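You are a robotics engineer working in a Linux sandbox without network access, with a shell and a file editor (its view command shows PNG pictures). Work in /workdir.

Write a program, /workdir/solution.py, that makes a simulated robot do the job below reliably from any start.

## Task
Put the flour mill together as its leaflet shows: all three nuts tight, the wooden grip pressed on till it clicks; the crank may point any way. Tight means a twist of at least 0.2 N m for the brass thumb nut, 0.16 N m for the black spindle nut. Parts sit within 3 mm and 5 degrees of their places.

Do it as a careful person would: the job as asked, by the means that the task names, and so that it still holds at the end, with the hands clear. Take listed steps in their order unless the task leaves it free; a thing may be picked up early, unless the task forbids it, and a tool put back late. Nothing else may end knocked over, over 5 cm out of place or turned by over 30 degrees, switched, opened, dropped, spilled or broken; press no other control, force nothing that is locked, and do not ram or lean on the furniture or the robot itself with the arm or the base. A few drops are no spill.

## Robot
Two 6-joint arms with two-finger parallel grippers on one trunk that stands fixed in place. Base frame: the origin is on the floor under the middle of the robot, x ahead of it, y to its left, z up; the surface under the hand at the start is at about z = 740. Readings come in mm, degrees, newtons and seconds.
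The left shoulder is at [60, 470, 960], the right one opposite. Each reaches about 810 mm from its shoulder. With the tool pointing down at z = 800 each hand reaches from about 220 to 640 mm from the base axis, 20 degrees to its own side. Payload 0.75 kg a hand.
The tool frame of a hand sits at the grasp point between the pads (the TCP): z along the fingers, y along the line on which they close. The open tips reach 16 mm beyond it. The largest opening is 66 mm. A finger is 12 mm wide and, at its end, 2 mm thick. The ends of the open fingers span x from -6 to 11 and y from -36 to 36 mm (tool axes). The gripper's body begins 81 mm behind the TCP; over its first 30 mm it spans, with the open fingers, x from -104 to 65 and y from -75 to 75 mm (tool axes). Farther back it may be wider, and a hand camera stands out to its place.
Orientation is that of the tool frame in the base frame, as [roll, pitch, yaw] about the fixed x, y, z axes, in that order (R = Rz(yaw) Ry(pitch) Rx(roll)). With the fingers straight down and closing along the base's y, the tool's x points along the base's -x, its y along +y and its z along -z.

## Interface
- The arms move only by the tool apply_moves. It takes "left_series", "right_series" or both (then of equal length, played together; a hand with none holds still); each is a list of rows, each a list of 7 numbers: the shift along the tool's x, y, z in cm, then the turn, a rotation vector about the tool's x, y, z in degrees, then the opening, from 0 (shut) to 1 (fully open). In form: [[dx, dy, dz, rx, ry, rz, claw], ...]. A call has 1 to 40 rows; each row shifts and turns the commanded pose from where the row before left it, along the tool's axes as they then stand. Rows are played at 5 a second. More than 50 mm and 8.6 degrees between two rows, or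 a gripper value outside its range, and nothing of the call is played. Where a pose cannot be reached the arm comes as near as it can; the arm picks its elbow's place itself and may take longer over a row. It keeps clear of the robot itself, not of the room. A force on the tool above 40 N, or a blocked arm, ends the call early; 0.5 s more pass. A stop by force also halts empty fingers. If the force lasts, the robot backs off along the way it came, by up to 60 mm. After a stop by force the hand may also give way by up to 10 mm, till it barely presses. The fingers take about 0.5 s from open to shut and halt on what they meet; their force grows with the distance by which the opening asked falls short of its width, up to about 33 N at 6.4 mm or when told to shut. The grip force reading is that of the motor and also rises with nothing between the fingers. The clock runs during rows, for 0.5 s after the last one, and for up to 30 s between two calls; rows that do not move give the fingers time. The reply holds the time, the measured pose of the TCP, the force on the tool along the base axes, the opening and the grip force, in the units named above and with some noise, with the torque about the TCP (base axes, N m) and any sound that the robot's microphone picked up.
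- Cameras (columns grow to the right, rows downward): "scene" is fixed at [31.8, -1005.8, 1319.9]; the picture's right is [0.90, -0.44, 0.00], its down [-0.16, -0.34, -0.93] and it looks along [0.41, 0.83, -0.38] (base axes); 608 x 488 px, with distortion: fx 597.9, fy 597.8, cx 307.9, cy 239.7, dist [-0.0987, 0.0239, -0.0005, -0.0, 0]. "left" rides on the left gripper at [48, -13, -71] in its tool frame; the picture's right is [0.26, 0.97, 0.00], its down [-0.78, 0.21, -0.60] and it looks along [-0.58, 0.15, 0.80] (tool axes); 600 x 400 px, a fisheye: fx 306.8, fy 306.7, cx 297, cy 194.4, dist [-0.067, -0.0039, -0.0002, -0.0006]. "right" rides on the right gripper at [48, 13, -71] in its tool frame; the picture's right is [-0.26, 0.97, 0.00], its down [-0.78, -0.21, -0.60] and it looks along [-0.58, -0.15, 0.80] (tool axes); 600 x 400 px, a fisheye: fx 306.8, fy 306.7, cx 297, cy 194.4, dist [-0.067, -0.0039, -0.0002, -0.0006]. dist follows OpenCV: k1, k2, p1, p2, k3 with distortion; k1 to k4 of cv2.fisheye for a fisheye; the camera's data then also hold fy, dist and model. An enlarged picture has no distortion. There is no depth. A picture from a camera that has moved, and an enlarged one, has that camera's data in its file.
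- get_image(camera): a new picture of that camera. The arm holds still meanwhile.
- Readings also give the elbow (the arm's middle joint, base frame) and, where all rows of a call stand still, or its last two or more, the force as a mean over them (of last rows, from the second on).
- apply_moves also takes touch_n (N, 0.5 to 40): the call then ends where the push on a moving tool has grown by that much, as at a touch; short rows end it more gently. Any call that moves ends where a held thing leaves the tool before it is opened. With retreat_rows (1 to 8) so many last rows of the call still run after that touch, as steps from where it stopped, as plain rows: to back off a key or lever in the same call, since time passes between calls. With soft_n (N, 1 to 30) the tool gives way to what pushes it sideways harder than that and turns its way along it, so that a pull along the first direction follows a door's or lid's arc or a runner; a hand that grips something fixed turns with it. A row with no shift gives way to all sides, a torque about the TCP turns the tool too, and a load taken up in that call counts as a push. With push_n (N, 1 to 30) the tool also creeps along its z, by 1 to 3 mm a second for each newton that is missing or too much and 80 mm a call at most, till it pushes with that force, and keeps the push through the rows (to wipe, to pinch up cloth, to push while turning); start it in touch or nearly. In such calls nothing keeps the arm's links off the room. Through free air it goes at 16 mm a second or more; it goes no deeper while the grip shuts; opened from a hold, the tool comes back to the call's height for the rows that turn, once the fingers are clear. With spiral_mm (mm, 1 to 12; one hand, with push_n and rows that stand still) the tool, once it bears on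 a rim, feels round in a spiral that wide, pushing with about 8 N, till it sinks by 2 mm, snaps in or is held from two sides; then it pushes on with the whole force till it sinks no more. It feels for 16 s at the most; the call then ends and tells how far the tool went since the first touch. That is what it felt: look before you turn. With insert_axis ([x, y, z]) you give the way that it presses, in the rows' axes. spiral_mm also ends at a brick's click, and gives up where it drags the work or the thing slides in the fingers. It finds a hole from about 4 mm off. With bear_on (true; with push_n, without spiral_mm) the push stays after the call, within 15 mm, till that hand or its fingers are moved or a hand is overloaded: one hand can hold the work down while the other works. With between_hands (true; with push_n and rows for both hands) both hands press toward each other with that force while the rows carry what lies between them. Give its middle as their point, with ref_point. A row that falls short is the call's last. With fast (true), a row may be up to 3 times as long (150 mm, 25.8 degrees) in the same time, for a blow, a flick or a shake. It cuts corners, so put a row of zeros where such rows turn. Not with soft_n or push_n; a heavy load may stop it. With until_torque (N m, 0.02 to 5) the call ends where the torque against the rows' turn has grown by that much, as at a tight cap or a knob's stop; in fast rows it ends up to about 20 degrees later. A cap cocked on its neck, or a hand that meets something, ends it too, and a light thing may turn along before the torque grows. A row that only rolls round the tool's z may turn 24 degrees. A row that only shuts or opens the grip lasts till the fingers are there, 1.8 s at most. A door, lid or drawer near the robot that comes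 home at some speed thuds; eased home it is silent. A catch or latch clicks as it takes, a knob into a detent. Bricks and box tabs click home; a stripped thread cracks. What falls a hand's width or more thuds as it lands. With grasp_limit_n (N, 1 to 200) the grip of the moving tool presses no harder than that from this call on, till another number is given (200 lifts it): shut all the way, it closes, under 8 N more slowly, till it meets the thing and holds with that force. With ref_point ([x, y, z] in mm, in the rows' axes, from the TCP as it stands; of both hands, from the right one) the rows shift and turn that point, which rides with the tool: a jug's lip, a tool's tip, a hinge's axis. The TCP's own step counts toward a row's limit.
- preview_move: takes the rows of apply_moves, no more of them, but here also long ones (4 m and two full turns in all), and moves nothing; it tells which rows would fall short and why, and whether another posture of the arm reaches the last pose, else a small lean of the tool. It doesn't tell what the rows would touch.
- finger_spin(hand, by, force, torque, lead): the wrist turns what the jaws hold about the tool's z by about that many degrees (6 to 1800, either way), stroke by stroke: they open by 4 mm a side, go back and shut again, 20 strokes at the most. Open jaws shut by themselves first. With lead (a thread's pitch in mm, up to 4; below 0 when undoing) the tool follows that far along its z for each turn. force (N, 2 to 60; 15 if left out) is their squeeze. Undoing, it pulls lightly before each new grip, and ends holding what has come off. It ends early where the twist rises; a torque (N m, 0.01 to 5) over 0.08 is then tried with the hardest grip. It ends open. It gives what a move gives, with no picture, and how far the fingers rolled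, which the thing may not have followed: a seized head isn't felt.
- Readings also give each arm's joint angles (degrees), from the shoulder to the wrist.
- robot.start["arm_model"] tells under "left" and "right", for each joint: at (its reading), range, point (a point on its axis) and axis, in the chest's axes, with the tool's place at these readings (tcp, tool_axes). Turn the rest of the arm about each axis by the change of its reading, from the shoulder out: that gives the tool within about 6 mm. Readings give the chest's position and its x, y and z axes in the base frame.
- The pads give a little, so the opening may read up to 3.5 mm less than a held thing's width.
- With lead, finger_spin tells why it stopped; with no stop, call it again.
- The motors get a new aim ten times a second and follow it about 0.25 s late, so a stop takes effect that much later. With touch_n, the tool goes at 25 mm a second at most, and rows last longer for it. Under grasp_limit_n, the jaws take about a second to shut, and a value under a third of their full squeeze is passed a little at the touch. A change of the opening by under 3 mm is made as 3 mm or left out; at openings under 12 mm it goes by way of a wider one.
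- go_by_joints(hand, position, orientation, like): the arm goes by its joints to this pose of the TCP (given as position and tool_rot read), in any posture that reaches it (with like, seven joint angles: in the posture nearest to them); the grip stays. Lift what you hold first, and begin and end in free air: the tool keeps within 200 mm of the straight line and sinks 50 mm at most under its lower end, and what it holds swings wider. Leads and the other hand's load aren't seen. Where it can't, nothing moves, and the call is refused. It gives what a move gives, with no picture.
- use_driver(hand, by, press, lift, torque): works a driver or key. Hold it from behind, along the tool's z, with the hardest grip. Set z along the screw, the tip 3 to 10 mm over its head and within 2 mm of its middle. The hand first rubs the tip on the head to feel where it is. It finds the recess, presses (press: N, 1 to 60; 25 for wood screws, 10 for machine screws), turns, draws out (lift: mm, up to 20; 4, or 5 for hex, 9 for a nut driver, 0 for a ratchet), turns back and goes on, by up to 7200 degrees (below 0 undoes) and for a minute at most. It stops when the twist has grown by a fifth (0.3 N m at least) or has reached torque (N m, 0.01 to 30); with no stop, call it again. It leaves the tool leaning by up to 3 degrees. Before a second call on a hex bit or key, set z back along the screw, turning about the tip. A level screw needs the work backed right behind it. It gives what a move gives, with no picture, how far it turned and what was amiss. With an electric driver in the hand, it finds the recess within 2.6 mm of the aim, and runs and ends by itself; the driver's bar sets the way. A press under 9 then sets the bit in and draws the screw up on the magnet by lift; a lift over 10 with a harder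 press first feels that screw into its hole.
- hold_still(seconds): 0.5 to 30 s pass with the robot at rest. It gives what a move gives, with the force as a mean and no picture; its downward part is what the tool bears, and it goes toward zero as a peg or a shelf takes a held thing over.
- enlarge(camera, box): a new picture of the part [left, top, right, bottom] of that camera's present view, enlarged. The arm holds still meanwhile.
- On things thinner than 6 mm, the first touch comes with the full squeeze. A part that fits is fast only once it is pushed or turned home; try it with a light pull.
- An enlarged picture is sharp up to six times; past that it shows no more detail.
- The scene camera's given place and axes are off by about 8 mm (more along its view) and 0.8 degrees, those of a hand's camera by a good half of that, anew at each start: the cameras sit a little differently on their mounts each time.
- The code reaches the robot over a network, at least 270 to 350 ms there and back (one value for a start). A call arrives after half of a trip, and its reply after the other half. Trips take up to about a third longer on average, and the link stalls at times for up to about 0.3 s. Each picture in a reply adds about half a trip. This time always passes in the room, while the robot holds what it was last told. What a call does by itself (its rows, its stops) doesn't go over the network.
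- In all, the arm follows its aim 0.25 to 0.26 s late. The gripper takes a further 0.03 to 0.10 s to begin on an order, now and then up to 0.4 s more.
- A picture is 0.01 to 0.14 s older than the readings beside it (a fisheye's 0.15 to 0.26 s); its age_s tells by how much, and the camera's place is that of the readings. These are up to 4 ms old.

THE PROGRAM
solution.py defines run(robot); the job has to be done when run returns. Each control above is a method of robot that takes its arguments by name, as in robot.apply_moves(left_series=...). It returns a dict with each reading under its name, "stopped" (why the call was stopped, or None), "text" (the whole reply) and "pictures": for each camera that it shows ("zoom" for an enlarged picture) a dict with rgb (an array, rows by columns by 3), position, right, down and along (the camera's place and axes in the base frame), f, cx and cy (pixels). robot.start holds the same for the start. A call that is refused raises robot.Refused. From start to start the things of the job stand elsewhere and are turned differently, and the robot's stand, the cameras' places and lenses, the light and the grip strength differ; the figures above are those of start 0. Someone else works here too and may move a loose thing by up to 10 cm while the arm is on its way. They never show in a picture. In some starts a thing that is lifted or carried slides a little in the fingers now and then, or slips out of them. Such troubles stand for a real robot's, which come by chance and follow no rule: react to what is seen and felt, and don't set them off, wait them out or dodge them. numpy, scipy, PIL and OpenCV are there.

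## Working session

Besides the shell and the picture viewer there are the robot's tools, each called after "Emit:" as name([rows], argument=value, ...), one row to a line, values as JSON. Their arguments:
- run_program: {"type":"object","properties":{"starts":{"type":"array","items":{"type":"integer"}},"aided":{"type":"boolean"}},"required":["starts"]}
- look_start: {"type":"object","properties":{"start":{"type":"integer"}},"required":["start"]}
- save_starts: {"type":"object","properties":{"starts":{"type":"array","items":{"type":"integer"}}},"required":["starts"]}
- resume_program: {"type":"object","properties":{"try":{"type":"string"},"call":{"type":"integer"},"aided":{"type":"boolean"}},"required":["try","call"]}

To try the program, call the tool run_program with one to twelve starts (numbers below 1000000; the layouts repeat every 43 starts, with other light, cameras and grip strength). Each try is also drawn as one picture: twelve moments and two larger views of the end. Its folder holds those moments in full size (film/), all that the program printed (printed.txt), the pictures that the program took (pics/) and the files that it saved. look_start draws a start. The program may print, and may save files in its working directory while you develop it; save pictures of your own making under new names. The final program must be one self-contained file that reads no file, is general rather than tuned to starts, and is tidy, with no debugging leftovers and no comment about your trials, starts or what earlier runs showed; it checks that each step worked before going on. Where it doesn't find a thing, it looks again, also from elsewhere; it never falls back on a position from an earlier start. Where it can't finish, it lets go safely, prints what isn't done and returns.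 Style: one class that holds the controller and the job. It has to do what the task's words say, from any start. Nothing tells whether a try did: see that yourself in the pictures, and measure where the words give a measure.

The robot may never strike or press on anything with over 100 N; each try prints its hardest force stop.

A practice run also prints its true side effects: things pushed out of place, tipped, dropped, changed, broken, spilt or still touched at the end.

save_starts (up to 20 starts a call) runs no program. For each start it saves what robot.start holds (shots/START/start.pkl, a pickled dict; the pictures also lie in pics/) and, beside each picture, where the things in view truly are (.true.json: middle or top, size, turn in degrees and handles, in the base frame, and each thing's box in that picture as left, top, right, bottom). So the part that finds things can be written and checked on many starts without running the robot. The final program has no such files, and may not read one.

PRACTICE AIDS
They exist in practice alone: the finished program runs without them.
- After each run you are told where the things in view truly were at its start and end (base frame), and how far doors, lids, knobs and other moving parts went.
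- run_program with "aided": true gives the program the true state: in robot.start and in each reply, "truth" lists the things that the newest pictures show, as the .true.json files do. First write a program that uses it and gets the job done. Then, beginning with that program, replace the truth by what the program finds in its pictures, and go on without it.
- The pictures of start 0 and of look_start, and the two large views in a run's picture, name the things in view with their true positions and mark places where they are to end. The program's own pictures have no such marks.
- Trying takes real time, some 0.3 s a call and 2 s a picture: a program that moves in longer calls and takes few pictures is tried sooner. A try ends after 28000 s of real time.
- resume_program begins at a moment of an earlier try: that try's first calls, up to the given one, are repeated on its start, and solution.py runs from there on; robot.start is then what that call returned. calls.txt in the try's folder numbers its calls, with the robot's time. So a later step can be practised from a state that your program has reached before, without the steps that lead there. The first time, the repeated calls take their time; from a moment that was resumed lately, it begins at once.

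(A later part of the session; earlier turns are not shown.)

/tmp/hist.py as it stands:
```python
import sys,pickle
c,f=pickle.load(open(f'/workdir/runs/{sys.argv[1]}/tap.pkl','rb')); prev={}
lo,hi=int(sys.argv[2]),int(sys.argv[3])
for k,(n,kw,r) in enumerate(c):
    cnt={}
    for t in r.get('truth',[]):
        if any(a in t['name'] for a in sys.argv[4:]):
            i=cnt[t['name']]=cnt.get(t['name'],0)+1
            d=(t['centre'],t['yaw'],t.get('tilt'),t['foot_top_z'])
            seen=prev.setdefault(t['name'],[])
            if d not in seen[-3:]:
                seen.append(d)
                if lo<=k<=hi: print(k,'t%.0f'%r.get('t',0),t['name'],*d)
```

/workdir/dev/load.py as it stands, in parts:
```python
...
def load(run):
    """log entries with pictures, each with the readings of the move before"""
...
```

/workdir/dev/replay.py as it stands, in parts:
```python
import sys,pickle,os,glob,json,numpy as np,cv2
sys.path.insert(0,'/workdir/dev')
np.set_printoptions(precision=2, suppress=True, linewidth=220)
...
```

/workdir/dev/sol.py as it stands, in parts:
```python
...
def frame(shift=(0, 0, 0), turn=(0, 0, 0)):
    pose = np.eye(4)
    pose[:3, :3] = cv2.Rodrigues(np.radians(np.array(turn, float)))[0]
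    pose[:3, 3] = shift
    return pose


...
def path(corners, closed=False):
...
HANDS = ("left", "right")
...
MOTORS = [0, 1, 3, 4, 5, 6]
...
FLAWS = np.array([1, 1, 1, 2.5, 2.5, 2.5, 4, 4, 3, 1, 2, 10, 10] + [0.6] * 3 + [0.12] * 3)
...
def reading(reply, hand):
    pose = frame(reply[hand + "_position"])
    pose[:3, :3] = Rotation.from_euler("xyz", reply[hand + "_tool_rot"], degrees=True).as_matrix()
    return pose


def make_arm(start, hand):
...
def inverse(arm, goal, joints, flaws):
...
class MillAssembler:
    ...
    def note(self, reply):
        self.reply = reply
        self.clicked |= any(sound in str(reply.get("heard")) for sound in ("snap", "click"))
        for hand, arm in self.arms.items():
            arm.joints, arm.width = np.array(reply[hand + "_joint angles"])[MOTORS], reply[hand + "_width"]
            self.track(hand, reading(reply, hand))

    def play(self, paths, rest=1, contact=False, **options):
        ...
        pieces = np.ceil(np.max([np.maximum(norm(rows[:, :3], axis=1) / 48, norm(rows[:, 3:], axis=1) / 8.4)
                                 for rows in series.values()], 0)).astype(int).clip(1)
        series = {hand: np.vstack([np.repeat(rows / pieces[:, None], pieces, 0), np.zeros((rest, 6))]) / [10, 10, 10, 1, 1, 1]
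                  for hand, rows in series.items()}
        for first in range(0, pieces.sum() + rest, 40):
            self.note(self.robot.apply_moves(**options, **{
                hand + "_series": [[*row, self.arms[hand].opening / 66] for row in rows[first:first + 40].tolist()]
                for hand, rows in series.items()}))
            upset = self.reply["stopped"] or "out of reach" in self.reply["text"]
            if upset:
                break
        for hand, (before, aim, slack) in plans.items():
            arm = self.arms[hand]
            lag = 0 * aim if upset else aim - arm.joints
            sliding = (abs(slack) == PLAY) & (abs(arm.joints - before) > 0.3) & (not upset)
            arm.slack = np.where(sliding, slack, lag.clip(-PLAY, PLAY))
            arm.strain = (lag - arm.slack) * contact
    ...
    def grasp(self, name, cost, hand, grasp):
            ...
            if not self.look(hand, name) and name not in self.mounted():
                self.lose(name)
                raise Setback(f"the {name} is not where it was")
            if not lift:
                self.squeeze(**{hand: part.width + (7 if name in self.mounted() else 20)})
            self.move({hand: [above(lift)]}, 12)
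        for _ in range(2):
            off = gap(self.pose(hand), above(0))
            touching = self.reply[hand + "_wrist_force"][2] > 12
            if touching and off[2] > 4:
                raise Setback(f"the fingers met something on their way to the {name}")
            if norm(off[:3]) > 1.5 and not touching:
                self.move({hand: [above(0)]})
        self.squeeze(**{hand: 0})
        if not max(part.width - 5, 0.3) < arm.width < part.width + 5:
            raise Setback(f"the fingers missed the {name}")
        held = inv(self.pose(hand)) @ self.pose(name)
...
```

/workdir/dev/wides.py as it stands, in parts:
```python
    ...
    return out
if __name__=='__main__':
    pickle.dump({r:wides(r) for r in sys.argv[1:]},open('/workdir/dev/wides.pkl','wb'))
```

```bash
cd /workdir && show(){ n=$(grep -n "note $2" runs/042_start$1/log.txt | head -1 | cut -d: -f1); echo "== $1 $2"; sed -n "$((n-$3)),$((n))p" runs/042_start$1/log.txt | grep -v "ok  0\.[6789]\|hidden\|^!" | cut -c1-128; }; show 9 "the casing slid" 36; show 12 "the crank slid" 12; show 8 "the grip slid" 12; show 12 "the spindle nut does" 24
```

```text
== 9 the casing slid
   #282 left  to [327.   4. 980.] err [ 1.4  0.   0.6 -0.  -0.2  0.2] F [-1.  1.  1.] w 11.7
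   v135 right casing        REJ 0.41 n 528 u3.3 [ 0.   0.3  0.8 -0.1  0.  -0. ] 0.2s
   v135 right body          REJ 0.65 n  18 u2.1 [-0.2  0.4  0.3  0.   0.  -0. ] 0.0s
   #285 left  to [328.   4. 978.] err [-0.  -0.2  1.  -0.2  0.1 -0.1] F [-0. -1.  1.] w 11.4
   miss [1.04 0.25] [-0.1  -0.24  1.04 -0.15  0.08 -0.1 ]
   #286 left  to [328.   4. 968.] err [ 0.5  0.8 -0.1 -0.1 -0.3  0.1] F [ 1. -0.  2.] w 11.4 strain [ 0.1  0.1 -0.2 -0.5  0.2  0
   gate 134 lag 126.4
> pass_gate #287 t637 casing left 38
   #288 left  to [328.   5. 891.] err [ 0.7  1.1 -1.1 -0.2 -0.4  0. ] F [ 1. -1.  2.] w 11.4
   v137 left  casing        JLT 0.83 n 401 u0.7 [ 0.4 -0.9  1.9 -3.7 -0.   0.6] 0.5s
   v137 left  shaft         ok  0.47 n  16 u1.6 [-0.3  0.7  0.4 -0.  -0.   0. ] 0.1s
   v138 right beige stone   REJ 0.46 n 173 u1.8 [ 0.1  0.1  0.1 -0.1 -0.   0. ] 0.1s
note the casing slid in the fingers
== 12 the crank slid
note the crank slid in the fingers
== 8 the grip slid
note the grip slid in the fingers
== 12 the spindle nut does
   #891 left  to [301.   0. 941.] err [-0.1 -0.2 -2.5  0.2  0.1 -0. ] F [  7. -13.   0.] w 44.1
   #892 left  to [301.   0. 941.] err [-0.1  0.5 -1.6  0.3  0.2  0. ] F [ 3. -5. -2.] w 44.1
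   nut [ -0.2  -0.2 186. ] off [-0.1  0.5 -1.6]
   #893 squeeze {'left': 30.5} [(33.0, 10.7)]
   #894 roll 300 -> -149.83662057119645 [301.1   0.1 941.9] F [  0.  -2. -11.] w 32.5 10.0
   #895 squeeze {'left': 44} [(44.3, 0.1)]
   #896 roll -301 -> 150.03705722270573 [302.1   3.  941.5] F [  7. -13.   2.] w 44.3 0.0
   #898 left  to [301.   0. 941.] err [-2.3 -2.   2.1 -0.1  0.3  0. ] F [-4.  5. -1.] w 44.3
   #899 left  to [301.   0. 941.] err [ 2.3 -1.1  2.  -0.3 -0.1 -0.1] F [ 4. -7.  3.] w 44.3
   #900 left  to [301.   0. 941.] err [ 0.6  1.1 -3.2  0.2  0.2 -0. ] F [  7. -11.   1.] w 44.3
   #901 left  to [301.   0. 941.] err [-2.2 -1.1  2.2  0.2  0.   0. ] F [-2.  4. -2.] w 44.3
   #902 left  to [301.   0. 941.] err [-0.3  0.  -3.8  0.2  0.  -0.1] F [  6. -12.   1.] w 44.3
   nut [ -0.2  -0.1 184.9] off [-2.2 -1.1  2.2]
   #903 squeeze {'left': 30.5} [(31.1, 1.9)]
   #904 roll 300 -> -149.1130717634989 [295.8  -1.2 934.8] F [-3.  1. -8.] w 31.7 4.3
   #905 squeeze {'left': 44} [(43.7, 0.1)]
   #906 roll -299 -> 148.91990525615316 [299.9   2.6 934.5] F [  5. -11.   1.] w 43.9 0.8
   v325 left  spindle nut   REJ 0.06 n 387 u1.0 [-0.7  0.1  0.4 -0.   0.  -0. ] 0.3s
   v325 left  bridge        REJ 0.41 n 194 u5.7 [-2.2 -3.  -0.4 -0.1  0.1 -0.1] 0.1s
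note the spindle nut does not show on its rod
```

```bash
cd /workdir && show(){ n=$(grep -n "note $2" runs/042_start$1/log.txt | head -1 | cut -d: -f1); echo "== $1 $2"; sed -n "$((n-$3)),$((n+$4))p" runs/042_start$1/log.txt | grep -v "hidden\|^!" | cut -c1-128; }; show 12 "the crank slid" 7 0; show 8 "the grip slid" 6 0;  show 8 "the crank slipped" 5 0; show 12 "the spindle nut does" 0 16;  python3 /tmp/hist.py 042_start12 893 925 "mill body" "spindle" "crank" | cut -c1-100 | grep -v board| tail -14; grep "casing" runs/042_start9/log.txt | grep "   v" | cut -c1-110 | head -14;  python3 /tmp/hist.py 042_start9 265 295 "casing" | cut -c1-100
```

```text
== 12 the crank slid
   v289 left  bridge        ok  0.80 n 201 u1.8 [-0.1 -0.   0.1 -0.   0.  -0. ] 0.1s
   v289 left  thumb nut 1   ok  0.68 n 118 u1.1 [ 0.1 -0.  -0.   0.  -0.  -0. ] 0.0s
   v289 left  thumb nut 2   ok  0.67 n  61 u1.1 [ 0.   0.  -0.1 -0.   0.   0. ] 0.0s
note the crank slid in the fingers
== 8 the grip slid
   v300 left  crank         ok  0.85 n 256 u5.5 [-0.6  0.2  0.4 -0.1 -0.1 -0.3] 0.1s
   v300 left  spindle nut   ok  0.71 n 114 u5.0 [-0.4 -0.5  0.2 -0.2 -0.1  0. ] 0.0s
note the grip slid in the fingers
== 8 the crank slipped
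   #697 right to [ 559. -265.  768.] err [ 1.2 -1.1  1.1 -0.1 -0.4  0.1] F [1. 1. 2.] w 45.1
   #698 right to [ 559. -265.  768.] err [-0.6 -0.7 -0.9 -0.2  0.3 -0.3] F [-10.  -5.   2.] w 45.1
   #699 squeeze {'right': 0} [(22.1, 31.2)]
   #700 apply_moves stopped in row 5 (right hand): the held thing left the tool; the commanded pose is now the measured one stop
   #700 right to [ 558. -266.  792.] err [-0.8 -0.3 -3.1 -0.2  0.2 -0. ] F [ 4.  2. -0.] w 0.0
note the crank slipped out
== 12 the spindle nut does
note the spindle nut does not show on its rod
   #908 left  to [300.   3. 935.] err [-0.4 -0.6 -0.3 -0.1  0.2  0. ] F [  5. -10.  -3.] w 43.9
   #909 squeeze {'left': 50.9} [(50.6, 0.0)]
   #910 left  to [300.   4. 975.] err [ 1.  -1.1  2.1 -0.2 -0.2  0.5] F [ 1.  1. -5.] w 50.6
   #911 squeeze {'left': 66} [(65.5, 0.0)]
> recover #911 t1805 spindle nut
   #912 left  to [177. 164. 979.] err [ 0.7 -0.3  4.2 -0.8 -0.  -0.1] F [ 1. -6.  2.] w 65.5
   #912 right to [ 179. -164.  979.] err [ 0.9 -1.5  2.7  0.6 -0.2 -0.4] F [ 2.  5. -0.] w 65.7
> inspect #912 t1812 spindle nut 15
   v326 left  body          JLT 0.81 n 693 u1.6 [-7.1 -2.7 -0.8  0.   0.1 -4.8] 0.7s
   v327 right body          ok  0.81 n 577 u2.2 [-0.1  2.  -0.2  0.  -0.   0.2] 0.2s
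   inspect spindle nut [0.42 0.65 0.73 0.69 0.52 0.16 0.22]
   v326 left  spindle nut   ok  0.76 n 113 u0.7 [-0.1 -0.   0.4  0.1 -0.   0. ] 0.1s
   v327 right spindle nut   ok  0.73 n 121 u0.9 [ 0.   0.   0.  -0.2  0.2  0. ] 0.1s
   seat spindle nut [-0.08  0.06  5.42] lean 0.1 yaw -110.0
> tighten #914 t1812 spindle nut
   #915 right to [295.  -1. 979.] err [-1.   1.3 -6.  -0.4  0.2  0.2] F [ -6. -12.  -3.] w 43.9
894 t1770 black spindle nut [302.0, -1.0, 932.0] 45.0 0 [923.0, 940.0]
904 t1791 red mill body [295.0, -3.0, 836.0] -35.0 0 [740.0, 931.0]
904 t1791 mill crank [309.0, 33.0, 918.0] 69.0 5 [899.0, 937.0]
904 t1791 black spindle nut [295.0, -2.0, 931.0] 112.0 0 [922.0, 939.0]
905 t1794 red mill body [295.0, -3.0, 835.0] -35.0 0 [740.0, 930.0]
905 t1794 mill crank [308.0, 32.0, 918.0] 70.0 5 [898.0, 937.0]
905 t1794 black spindle nut [295.0, -3.0, 931.0] 111.0 0 [922.0, 939.0]
906 t1797 black spindle nut [295.0, -3.0, 931.0] 176.0 0 [922.0, 939.0]
923 t1831 black spindle nut [295.0, -3.0, 931.0] 177.0 0 [922.0, 939.0]
924 t1835 black spindle nut [295.0, -3.0, 930.0] -124.0 0 [921.0, 938.0]
   v128 left  casing        ok  0.95 n 534 u1.1 [-3.2 -0.4  3.1 -0.1  0.1 -0. ] 0.4s
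   v129 left  casing        ok  0.93 n 576 u1.7 [ 0.9  0.3 -0.1 -0.2  0.2 -0. ] 0.2s
   v130 left  casing        JLT 0.83 n 365 u0.6 [-3.8  0.1 -1.  -0.8  0.9  0.4] 0.5s
   v132 left  casing        ok  0.84 n 365 u1.8 [ 0.   0.1 -0.1  0.4 -0.   1.8] 0.1s
   v133 right casing        REJ 0.46 n 507 u4.6 [-0.1  0.5  1.4 -0.2 -0.  -0.7] 0.2s
   v134 left  casing        ok  0.79 n 509 u1.7 [-0.  -0.  -0.2  0.3  0.   0.1] 0.2s
   v135 right casing        REJ 0.41 n 528 u3.3 [ 0.   0.3  0.8 -0.1  0.  -0. ] 0.2s
   v136 left  casing        ok  0.81 n 361 u1.3 [-0.  -0.  -0.1  0.  -0.  -0.6] 0.1s
   v137 left  casing        JLT 0.83 n 401 u0.7 [ 0.4 -0.9  1.9 -3.7 -0.   0.6] 0.5s
   v138 right casing        ok  0.83 n 573 u4.7 [-1.   0.2 -0.8 -0.2  0.4  6.2] 0.2s
   v139 left  casing        JLT 0.80 n 393 u0.8 [ 0.7 -0.2 -0.2 -0.7 -0.1 -4.2] 0.5s
   v140 left  casing        ok  0.84 n 429 u1.0 [-0.3 -0.8 -0.1 -0.   0.1 -0. ] 0.3s
   v141 left  casing        ok  0.85 n 564 u1.2 [ 0.   0.4  0.6  0.1 -0.   0. ] 0.2s
   v142 left  casing        JLT 0.79 n 372 u1.4 [ 4.3 -5.  -1.1 -7.3 -5.8  2.8] 0.5s
275 t618 wooden stone casing [557.0, 190.0, 772.0] -103.0 1 [750.0, 794.0]
276 t620 wooden stone casing [556.0, 192.0, 792.0] -103.0 1 [770.0, 814.0]
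279 t628 wooden stone casing [297.0, -3.0, 964.0] 171.0 3 [941.0, 988.0]
280 t0 wooden stone casing [296.0, -4.0, 965.0] 171.0 3 [942.0, 988.0]
281 t0 wooden stone casing [295.0, -4.0, 965.0] 171.0 3 [942.0, 988.0]
282 t632 wooden stone casing [292.0, -4.0, 956.0] 169.0 3 [932.0, 979.0]
285 t635 wooden stone casing [292.0, -4.0, 954.0] 169.0 4 [930.0, 978.0]
286 t637 wooden stone casing [293.0, -3.0, 943.0] 169.0 4 [919.0, 967.0]
288 t642 wooden stone casing [293.0, -3.0, 864.0] 169.0 4 [840.0, 889.0]
289 t0 wooden stone casing [293.0, -3.0, 864.0] 170.0 4 [840.0, 889.0]
290 t0 wooden stone casing [292.0, -3.0, 864.0] 170.0 4 [840.0, 888.0]
291 t650 wooden stone casing [555.0, 195.0, 791.0] -114.0 9 [765.0, 818.0]
292 t0 wooden stone casing [556.0, 195.0, 791.0] -114.0 9 [765.0, 818.0]
293 t653 wooden stone casing [562.0, 192.0, 778.0] -110.0 2 [755.0, 800.0]
294 t655 wooden stone casing [561.0, 193.0, 772.0] -109.0 2 [750.0, 795.0]
```

```bash
cd /workdir && python3 /tmp/hist.py 042_start8 690 722 "mill crank" | cut -c1-100; grep -n "crank" runs/042_start12/log.txt | grep "   v\|^[0-9]*:>" | cut -c1-118 | sed -n 1,14p;  python3 /tmp/hist.py 042_start12 740 790 "mill crank" | cut -c1-100;  grep -n " grip " runs/042_start8/log.txt | grep "   v\|^[0-9]*:>" | cut -c1-118 | sed -n 1,12p; python3 /tmp/hist.py 042_start8 840 900 "grip" | cut -c1-100 | head
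```

```text
700 t1448 mill crank [556.0, -277.0, 765.0] -91.0 0 [750.0, 780.0]
718 t1480 mill crank [554.0, -278.0, 786.0] -91.0 0 [771.0, 801.0]
720 t0 mill crank [555.0, -278.0, 786.0] -91.0 0 [771.0, 801.0]
721 t1487 mill crank [294.0, -36.0, 951.0] -99.0 1 [935.0, 966.0]
722 t0 mill crank [294.0, -37.0, 950.0] -99.0 1 [935.0, 966.0]
1435:> stand_up #741 t1478 crank
1437:> grasp #741 t1478 crank 6.3117832288300395 right
1440:   v266 right crank         ok  0.95 n 482 u1.3 [-5.6  0.3  2.2  0.1  0.1  0.2] 0.4s
1442:   v267 right crank         ok  0.94 n 470 u1.0 [ 0.2  0.1  0.2  0.1 -0.1 -0. ] 0.2s
1447:   v268 right crank         ok  0.86 n 374 u1.0 [-0.3 -0.5  0.6  0.1 -0.2  0.5] 0.2s
1448:> place #750 t1501 crank right
1451:> pass_gate #752 t1511 crank right 12
1452:   v270 right crank         ok  0.83 n 351 u0.6 [-0.  -0.  -0.   0.   0.  -0.1] 0.1s
1465:   v271 left  crank         ok  0.69 n 305 u1.8 [-0.3 -0.1  0.3  0.1 -0.   0. ] 0.2s
1479:   v272 right crank         ok  0.87 n 352 u0.9 [ 0.   0.1  0.  -0.   0.  -0.1] 0.1s
1492:   v273 left  crank         ok  0.71 n 305 u1.5 [-0.2 -0.1  0.1  0.1 -0.   0. ] 0.1s
1509:   v274 right crank         JLT 0.87 n 377 u0.4 [-0.3 -0.   0.7 -1.6  0.7 -0.6] 0.5s
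1513:   v275 right crank         JLT 0.87 n 378 u0.7 [-0.5 -0.2  1.9 -3.6  1.  -1. ] 0.5s
1516:   v276 right crank         ok  0.83 n 341 u0.2 [-0.  -0.   0.   0.   0.1 -0. ] 0.1s
748 t1499 mill crank [557.0, -278.0, 765.0] -90.0 0 [750.0, 780.0]
749 t1501 mill crank [555.0, -279.0, 787.0] -90.0 0 [772.0, 802.0]
751 t0 mill crank [555.0, -279.0, 788.0] -90.0 0 [772.0, 803.0]
752 t1511 mill crank [310.0, 32.0, 953.0] 78.0 1 [937.0, 969.0]
754 t0 mill crank [310.0, 32.0, 952.0] 78.0 1 [937.0, 968.0]
755 t1515 mill crank [311.0, 33.0, 935.0] 78.0 1 [920.0, 951.0]
757 t0 mill crank [311.0, 33.0, 935.0] 78.0 1 [920.0, 950.0]
758 t1519 mill crank [310.0, 34.0, 934.0] 78.0 0 [919.0, 950.0]
759 t1521 mill crank [309.0, 35.0, 933.0] 78.0 0 [918.0, 948.0]
760 t1523 mill crank [310.0, 36.0, 932.0] 78.0 1 [916.0, 948.0]
762 t1525 mill crank [309.0, 34.0, 933.0] 78.0 1 [918.0, 948.0]
763 t1530 mill crank [311.0, 36.0, 931.0] 77.0 3 [913.0, 949.0]
765 t1533 mill crank [308.0, 35.0, 940.0] 78.0 1 [924.0, 955.0]
768 t1537 mill crank [311.0, 33.0, 937.0] 78.0 1 [921.0, 952.0]
771 t1541 mill crank [309.0, 34.0, 934.0] 78.0 1 [918.0, 949.0]
772 t1542 mill crank [310.0, 34.0, 938.0] 78.0 1 [923.0, 954.0]
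773 t1545 mill crank [310.0, 37.0, 932.0] 78.0 1 [916.0, 948.0]
774 t0 mill crank [310.0, 37.0, 932.0] 78.0 2 [916.0, 948.0]
775 t1548 mill crank [309.0, 35.0, 933.0] 78.0 2 [916.0, 950.0]
776 t1552 mill crank [310.0, 35.0, 931.0] 78.0 2 [914.0, 948.0]
778 t1555 mill crank [311.0, 33.0, 944.0] 78.0 1 [928.0, 959.0]
780 t0 mill crank [311.0, 33.0, 944.0] 78.0 1 [929.0, 959.0]
781 t1560 mill crank [312.0, 33.0, 939.0] 75.0 1 [924.0, 955.0]
783 t0 mill crank [312.0, 33.0, 939.0] 75.0 1 [923.0, 954.0]
784 t1563 mill crank [311.0, 34.0, 939.0] 74.0 1 [923.0, 954.0]
785 t1565 mill crank [314.0, 34.0, 934.0] 74.0 1 [919.0, 950.0]
786 t1567 mill crank [312.0, 32.0, 934.0] 74.0 1 [918.0, 949.0]
787 t1568 mill crank [312.0, 34.0, 935.0] 74.0 1 [920.0, 950.0]
788 t1571 mill crank [313.0, 36.0, 925.0] 74.0 12 [899.0, 950.0]
790 t1574 mill crank [311.0, 34.0, 933.0] 75.0 1 [917.0, 948.0]
1737:> grasp #847 t1739 grip 0.19078101836178651 right
1740:   v295 right grip          ok  0.78 n 325 u1.7 [-2.4 -0.2  4.9 -0.   0.2 -0. ] 0.3s
1742:   v296 right grip          ok  0.76 n 360 u1.0 [-0.2  0.1  0.5 -0.   0.1  0. ] 0.2s
1748:   v297 right grip          ok  0.74 n 330 u0.8 [-0.3 -0.1  0.7 -0.   0.5 -0.1] 0.5s
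1749:> place #857 t1764 grip right
1752:> pass_gate #859 t1770 grip right 18
1753:   v299 right grip          JLT 0.48 n 156 u2.9 [  0.9   0.9 -10.8 -16.3  15.8  -1.2] 0.3s
1768:   v300 left  grip          REJ 0.01 n 186 u1.1 [ 0.3  0.2 -0.3  0.   0.1  0.4] 0.1s
1788:   v301 right grip          JLT 0.72 n 308 u2.6 [ -3.5  -0.4   6.2   5.1 -22.    1.4] 0.5s
1802:> grasp #871 t1791 grip 0.184728887532303 right
1805:   v304 right grip          ok  0.78 n 323 u1.3 [ 3.2 -0.1 -0.2 -0.   0.1  0.1] 0.3s
1807:   v305 right grip          ok  0.76 n 361 u1.2 [-0.5  0.1  0.6 -0.   0.  -0. ] 0.2s
856 t1764 wooden crank grip [438.0, -305.0, 795.0] -90.0 0 [775.0, 815.0]
857 t0 wooden crank grip [439.0, -305.0, 795.0] -90.0 0 [775.0, 815.0]
859 t1770 wooden crank grip [286.0, -82.0, 961.0] -57.0 4 [940.0, 982.0]
862 t1778 wooden crank grip [431.0, -306.0, 800.0] -87.0 24 [776.0, 825.0]
863 t0 wooden crank grip [431.0, -306.0, 800.0] -87.0 23 [776.0, 825.0]
864 t1781 wooden crank grip [441.0, -304.0, 777.0] -89.0 1 [757.0, 797.0]
865 t1783 wooden crank grip [443.0, -305.0, 770.0] -90.0 0 [750.0, 790.0]
867 t1787 wooden crank grip [443.0, -305.0, 770.0] -89.0 0 [750.0, 790.0]
878 t1806 wooden crank grip [444.0, -306.0, 770.0] -90.0 1 [750.0, 790.0]
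879 t1808 wooden crank grip [444.0, -307.0, 795.0] -90.0 1 [775.0, 815.0]
```

```bash
cd /workdir && cat > /tmp/play.py <<'E'
import sys; sys.path.insert(0,'/workdir/dev')
from sol import *
import pickle
np.set_printoptions(precision=2,suppress=True,linewidth=200)
def series(run,hand):
    c,f=pickle.load(open(f'/workdir/runs/{run}/tap.pkl','rb')); start=c[0][2]; arm=make_arm(start,hand)
    cmd=reading(start,hand); q=np.array(start[hand+'_joint angles'])[MOTORS]; qc=q.copy(); out=[]; seg=0
    for k,(n,kw,r) in enumerate(c):
        if n!='apply_moves': continue
        rows=kw.get(hand+'_series'); q1=np.array(r[hand+'_joint angles'])[MOTORS]
        if rows is not None:
            if r['stopped'] or 'out of reach' in r['text']:
                cmd=reading(r,hand); seg+=1; qc=q1.copy()
            else:
                for row in rows: cmd=cmd@frame(np.array(row[:3])*10,row[3:6])
                qc=inverse(arm,cmd,q1,0*FLAWS); qr=inverse(arm,reading(r,hand),q1,0*FLAWS)
                out.append((k,seg,qc-qr,q1-q,np.array(r[hand+'_wrist_force']),reading(r,hand)[:3,3]))
        q=q1
    return out
if __name__=='__main__':
  for run in ['042_start7','042_start8','042_start9','042_start10','042_start12','039_start0','039_start4']:
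    for hand in HANDS:
        o=[x for x in series(run,hand) if x[1]==0]
        L=np.array([x[2] for x in o]); D=np.array([x[3] for x in o]); txt=''
        for j in (0,1,2,4):
            up,dn=L[D[:,j]>0.4,j],L[D[:,j]<-0.4,j]
            iq=lambda v:np.subtract(*np.percentile(v,[75,25]))/1.35
            txt+=' | %.2f±%.2f %.2f±%.2f P%.2f'%(np.median(up),iq(up),np.median(dn),iq(dn),(np.median(up)-np.median(dn))/2)
        print(run,hand[0],len(o),txt,flush=True)
E
timeout 500 python3 /tmp/play.py
```

```text
042_start7 l 239  | 0.20±0.78 -0.18±0.13 P0.19 | 0.35±0.27 -1.04±0.82 P0.70 | 0.24±0.30 -0.33±0.47 P0.28 | -0.00±0.35 -0.25±0.28 P0.13
042_start7 r 53  | 0.20±0.26 -0.65±0.58 P0.42 | -0.54±0.45 -1.12±1.00 P0.29 | -0.39±0.30 -1.11±0.37 P0.36 | 0.37±0.39 -0.12±0.34 P0.24
042_start8 l 212  | 0.11±1.28 -0.08±0.16 P0.09 | 0.20±0.21 -1.28±0.71 P0.74 | 0.42±0.43 0.07±0.44 P0.17 | 0.03±0.37 -0.26±0.33 P0.15
042_start8 r 226  | 0.05±0.20 -0.20±0.10 P0.12 | 0.29±0.31 -1.30±1.08 P0.79 | 0.49±0.47 -0.05±0.49 P0.27 | -0.15±0.26 -0.28±0.39 P0.07
042_start9 l 247  | 0.24±0.52 -0.07±0.21 P0.15 | 0.67±0.26 -0.72±0.94 P0.70 | 0.19±0.26 -0.39±0.46 P0.29 | -0.14±0.27 -0.31±0.27 P0.09
042_start9 r 195  | -0.04±0.21 -0.19±0.18 P0.08 | 0.16±0.40 -1.39±1.13 P0.77 | 0.61±0.47 -0.06±0.59 P0.34 | -0.24±0.42 -0.40±0.36 P0.08
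042_start10 l 215  | 0.18±1.12 -0.04±0.12 P0.11 | 0.35±0.36 -0.89±1.05 P0.62 | -0.10±0.47 -0.59±0.57 P0.24 | 0.46±0.42 0.22±0.29 P0.12
042_start10 r 48  | -0.01±0.10 -0.15±0.39 P0.07 | 0.03±0.52 -0.13±1.38 P0.08 | 0.31±0.36 0.11±0.72 P0.10 | -0.36±0.23 -0.27±0.22 P-0.05
042_start12 l 231  | 0.10±0.68 -0.16±0.24 P0.13 | 0.33±0.34 -1.21±0.91 P0.77 | 0.67±0.49 0.45±0.70 P0.11 | -0.33±0.46 -0.43±0.47 P0.05
042_start12 r 253  | 0.09±0.21 -0.10±0.09 P0.09 | 0.31±0.37 -1.41±1.05 P0.86 | 0.38±0.49 -0.19±0.48 P0.29 | -0.06±0.34 -0.31±0.34 P0.13
039_start0 l 224  | 0.09±0.89 -0.17±0.17 P0.13 | 0.42±0.19 -0.91±0.78 P0.67 | 0.30±0.36 -0.29±0.52 P0.29 | 0.00±0.36 -0.16±0.37 P0.08
039_start0 r 214  | -0.02±0.26 -0.20±0.22 P0.09 | 0.37±0.24 -1.18±0.92 P0.78 | 0.19±0.43 -0.42±0.39 P0.30 | 0.02±0.29 -0.13±0.37 P0.08
039_start4 l 135  | 0.12±0.58 -0.22±0.13 P0.17 | 0.50±0.25 -0.97±0.66 P0.74 | 0.12±0.28 -0.24±0.68 P0.18 | -0.06±0.33 -0.23±0.36 P0.08
039_start4 r 216  | 0.01±0.22 -0.04±0.18 P0.03 | 0.25±0.46 -1.05±1.12 P0.65 | 0.41±0.55 -0.03±0.67 P0.22 | -0.37±0.33 -0.44±0.34 P0.03
```

```bash
cd /workdir && wc -l src/* && cat build.sh
```

```text
   212 src/a_geometry.py
    96 src/b_parts.py
    73 src/b_shapes.py
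   229 src/c_pictures.py
   104 src/d_arms.py
   247 src/e_core.py
   142 src/f_1_plan.py
   125 src/f_2_find.py
    56 src/f_3_drag.py
   275 src/f_4_parts.py
    94 src/f_5_nuts.py
    84 src/f_6_job.py
    38 src/x_drop.txt
    21 src/x_exp.py
    21 src/x_full.txt
     4 src/y_run.py
   130 src/z_dev.py
  1951 total
#!/bin/bash
# ./build.sh dev|final
cd /workdir
cat src/a_geometry.py src/b_shapes.py src/b_parts.py src/c_pictures.py src/d_arms.py src/e_core.py $(ls src/f_*.py 2>/dev/null) > dev/sol.py
if [ "$1" = final ]; then cat dev/sol.py src/y_run.py | grep -v '^ *say(' | sed 's/ or attempt > 4:/:/; s/except Setback as setback:/except Setback:/' > solution.py
else cat dev/sol.py src/z_dev.py src/x_exp.py > solution.py; fi
python3 -c "import ast;ast.parse(open('/workdir/solution.py').read())"
Arm hysteresis (cmd-q, deg): shoulder -1.7..-0.25, elbow -0.75..-0.15, others +-0.12; random scatter +-0.5 mm per call, slow creep at rest. "Someone" moves things when the hand approaches (seen: crank 30 mm).
Design: error-state Kalman filter over entities (tools, cameras, parts; parent+local pose), match(view,key)=grid search+edge refine per thing; idle hand = watcher camera at the mill.
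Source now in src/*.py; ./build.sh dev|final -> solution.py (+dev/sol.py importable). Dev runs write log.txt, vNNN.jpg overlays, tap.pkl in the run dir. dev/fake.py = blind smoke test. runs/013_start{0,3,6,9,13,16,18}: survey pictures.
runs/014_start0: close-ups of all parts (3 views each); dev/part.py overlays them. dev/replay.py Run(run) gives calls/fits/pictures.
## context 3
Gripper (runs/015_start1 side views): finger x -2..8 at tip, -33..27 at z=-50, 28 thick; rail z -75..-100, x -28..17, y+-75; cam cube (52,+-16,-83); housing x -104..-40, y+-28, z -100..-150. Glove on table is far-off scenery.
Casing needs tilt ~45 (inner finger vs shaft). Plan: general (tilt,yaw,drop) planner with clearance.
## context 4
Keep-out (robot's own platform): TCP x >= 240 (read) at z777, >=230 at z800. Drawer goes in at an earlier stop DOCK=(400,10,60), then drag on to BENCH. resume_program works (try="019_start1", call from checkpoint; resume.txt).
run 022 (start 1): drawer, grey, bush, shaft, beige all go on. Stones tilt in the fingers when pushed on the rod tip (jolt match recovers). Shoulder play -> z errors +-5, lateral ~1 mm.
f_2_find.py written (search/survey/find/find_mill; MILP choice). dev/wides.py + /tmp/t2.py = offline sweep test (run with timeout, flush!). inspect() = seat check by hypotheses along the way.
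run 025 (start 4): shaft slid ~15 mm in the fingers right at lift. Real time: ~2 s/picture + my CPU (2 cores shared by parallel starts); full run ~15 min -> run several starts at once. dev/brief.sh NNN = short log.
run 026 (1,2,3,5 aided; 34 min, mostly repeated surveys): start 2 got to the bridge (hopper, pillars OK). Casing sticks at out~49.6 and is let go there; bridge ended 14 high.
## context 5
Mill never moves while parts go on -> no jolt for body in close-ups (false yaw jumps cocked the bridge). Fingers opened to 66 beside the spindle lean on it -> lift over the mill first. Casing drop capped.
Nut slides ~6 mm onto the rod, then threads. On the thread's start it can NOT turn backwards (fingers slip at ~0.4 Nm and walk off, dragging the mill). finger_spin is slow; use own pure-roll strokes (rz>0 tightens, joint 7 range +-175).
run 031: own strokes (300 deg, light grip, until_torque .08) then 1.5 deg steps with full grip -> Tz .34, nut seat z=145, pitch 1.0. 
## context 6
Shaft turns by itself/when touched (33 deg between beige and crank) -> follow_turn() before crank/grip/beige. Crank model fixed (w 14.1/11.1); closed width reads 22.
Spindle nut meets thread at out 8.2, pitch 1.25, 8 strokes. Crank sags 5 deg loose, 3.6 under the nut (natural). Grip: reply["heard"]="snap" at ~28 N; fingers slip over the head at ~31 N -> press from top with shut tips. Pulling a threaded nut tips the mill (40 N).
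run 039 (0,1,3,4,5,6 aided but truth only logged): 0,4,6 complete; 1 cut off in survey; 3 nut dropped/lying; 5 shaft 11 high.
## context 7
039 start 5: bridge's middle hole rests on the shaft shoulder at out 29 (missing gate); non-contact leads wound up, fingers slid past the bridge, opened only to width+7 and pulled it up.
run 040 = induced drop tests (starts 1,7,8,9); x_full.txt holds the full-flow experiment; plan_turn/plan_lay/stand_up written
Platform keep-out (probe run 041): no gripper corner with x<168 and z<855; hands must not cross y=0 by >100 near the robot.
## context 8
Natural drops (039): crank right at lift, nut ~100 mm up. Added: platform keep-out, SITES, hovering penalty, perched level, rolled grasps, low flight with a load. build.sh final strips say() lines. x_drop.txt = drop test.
```

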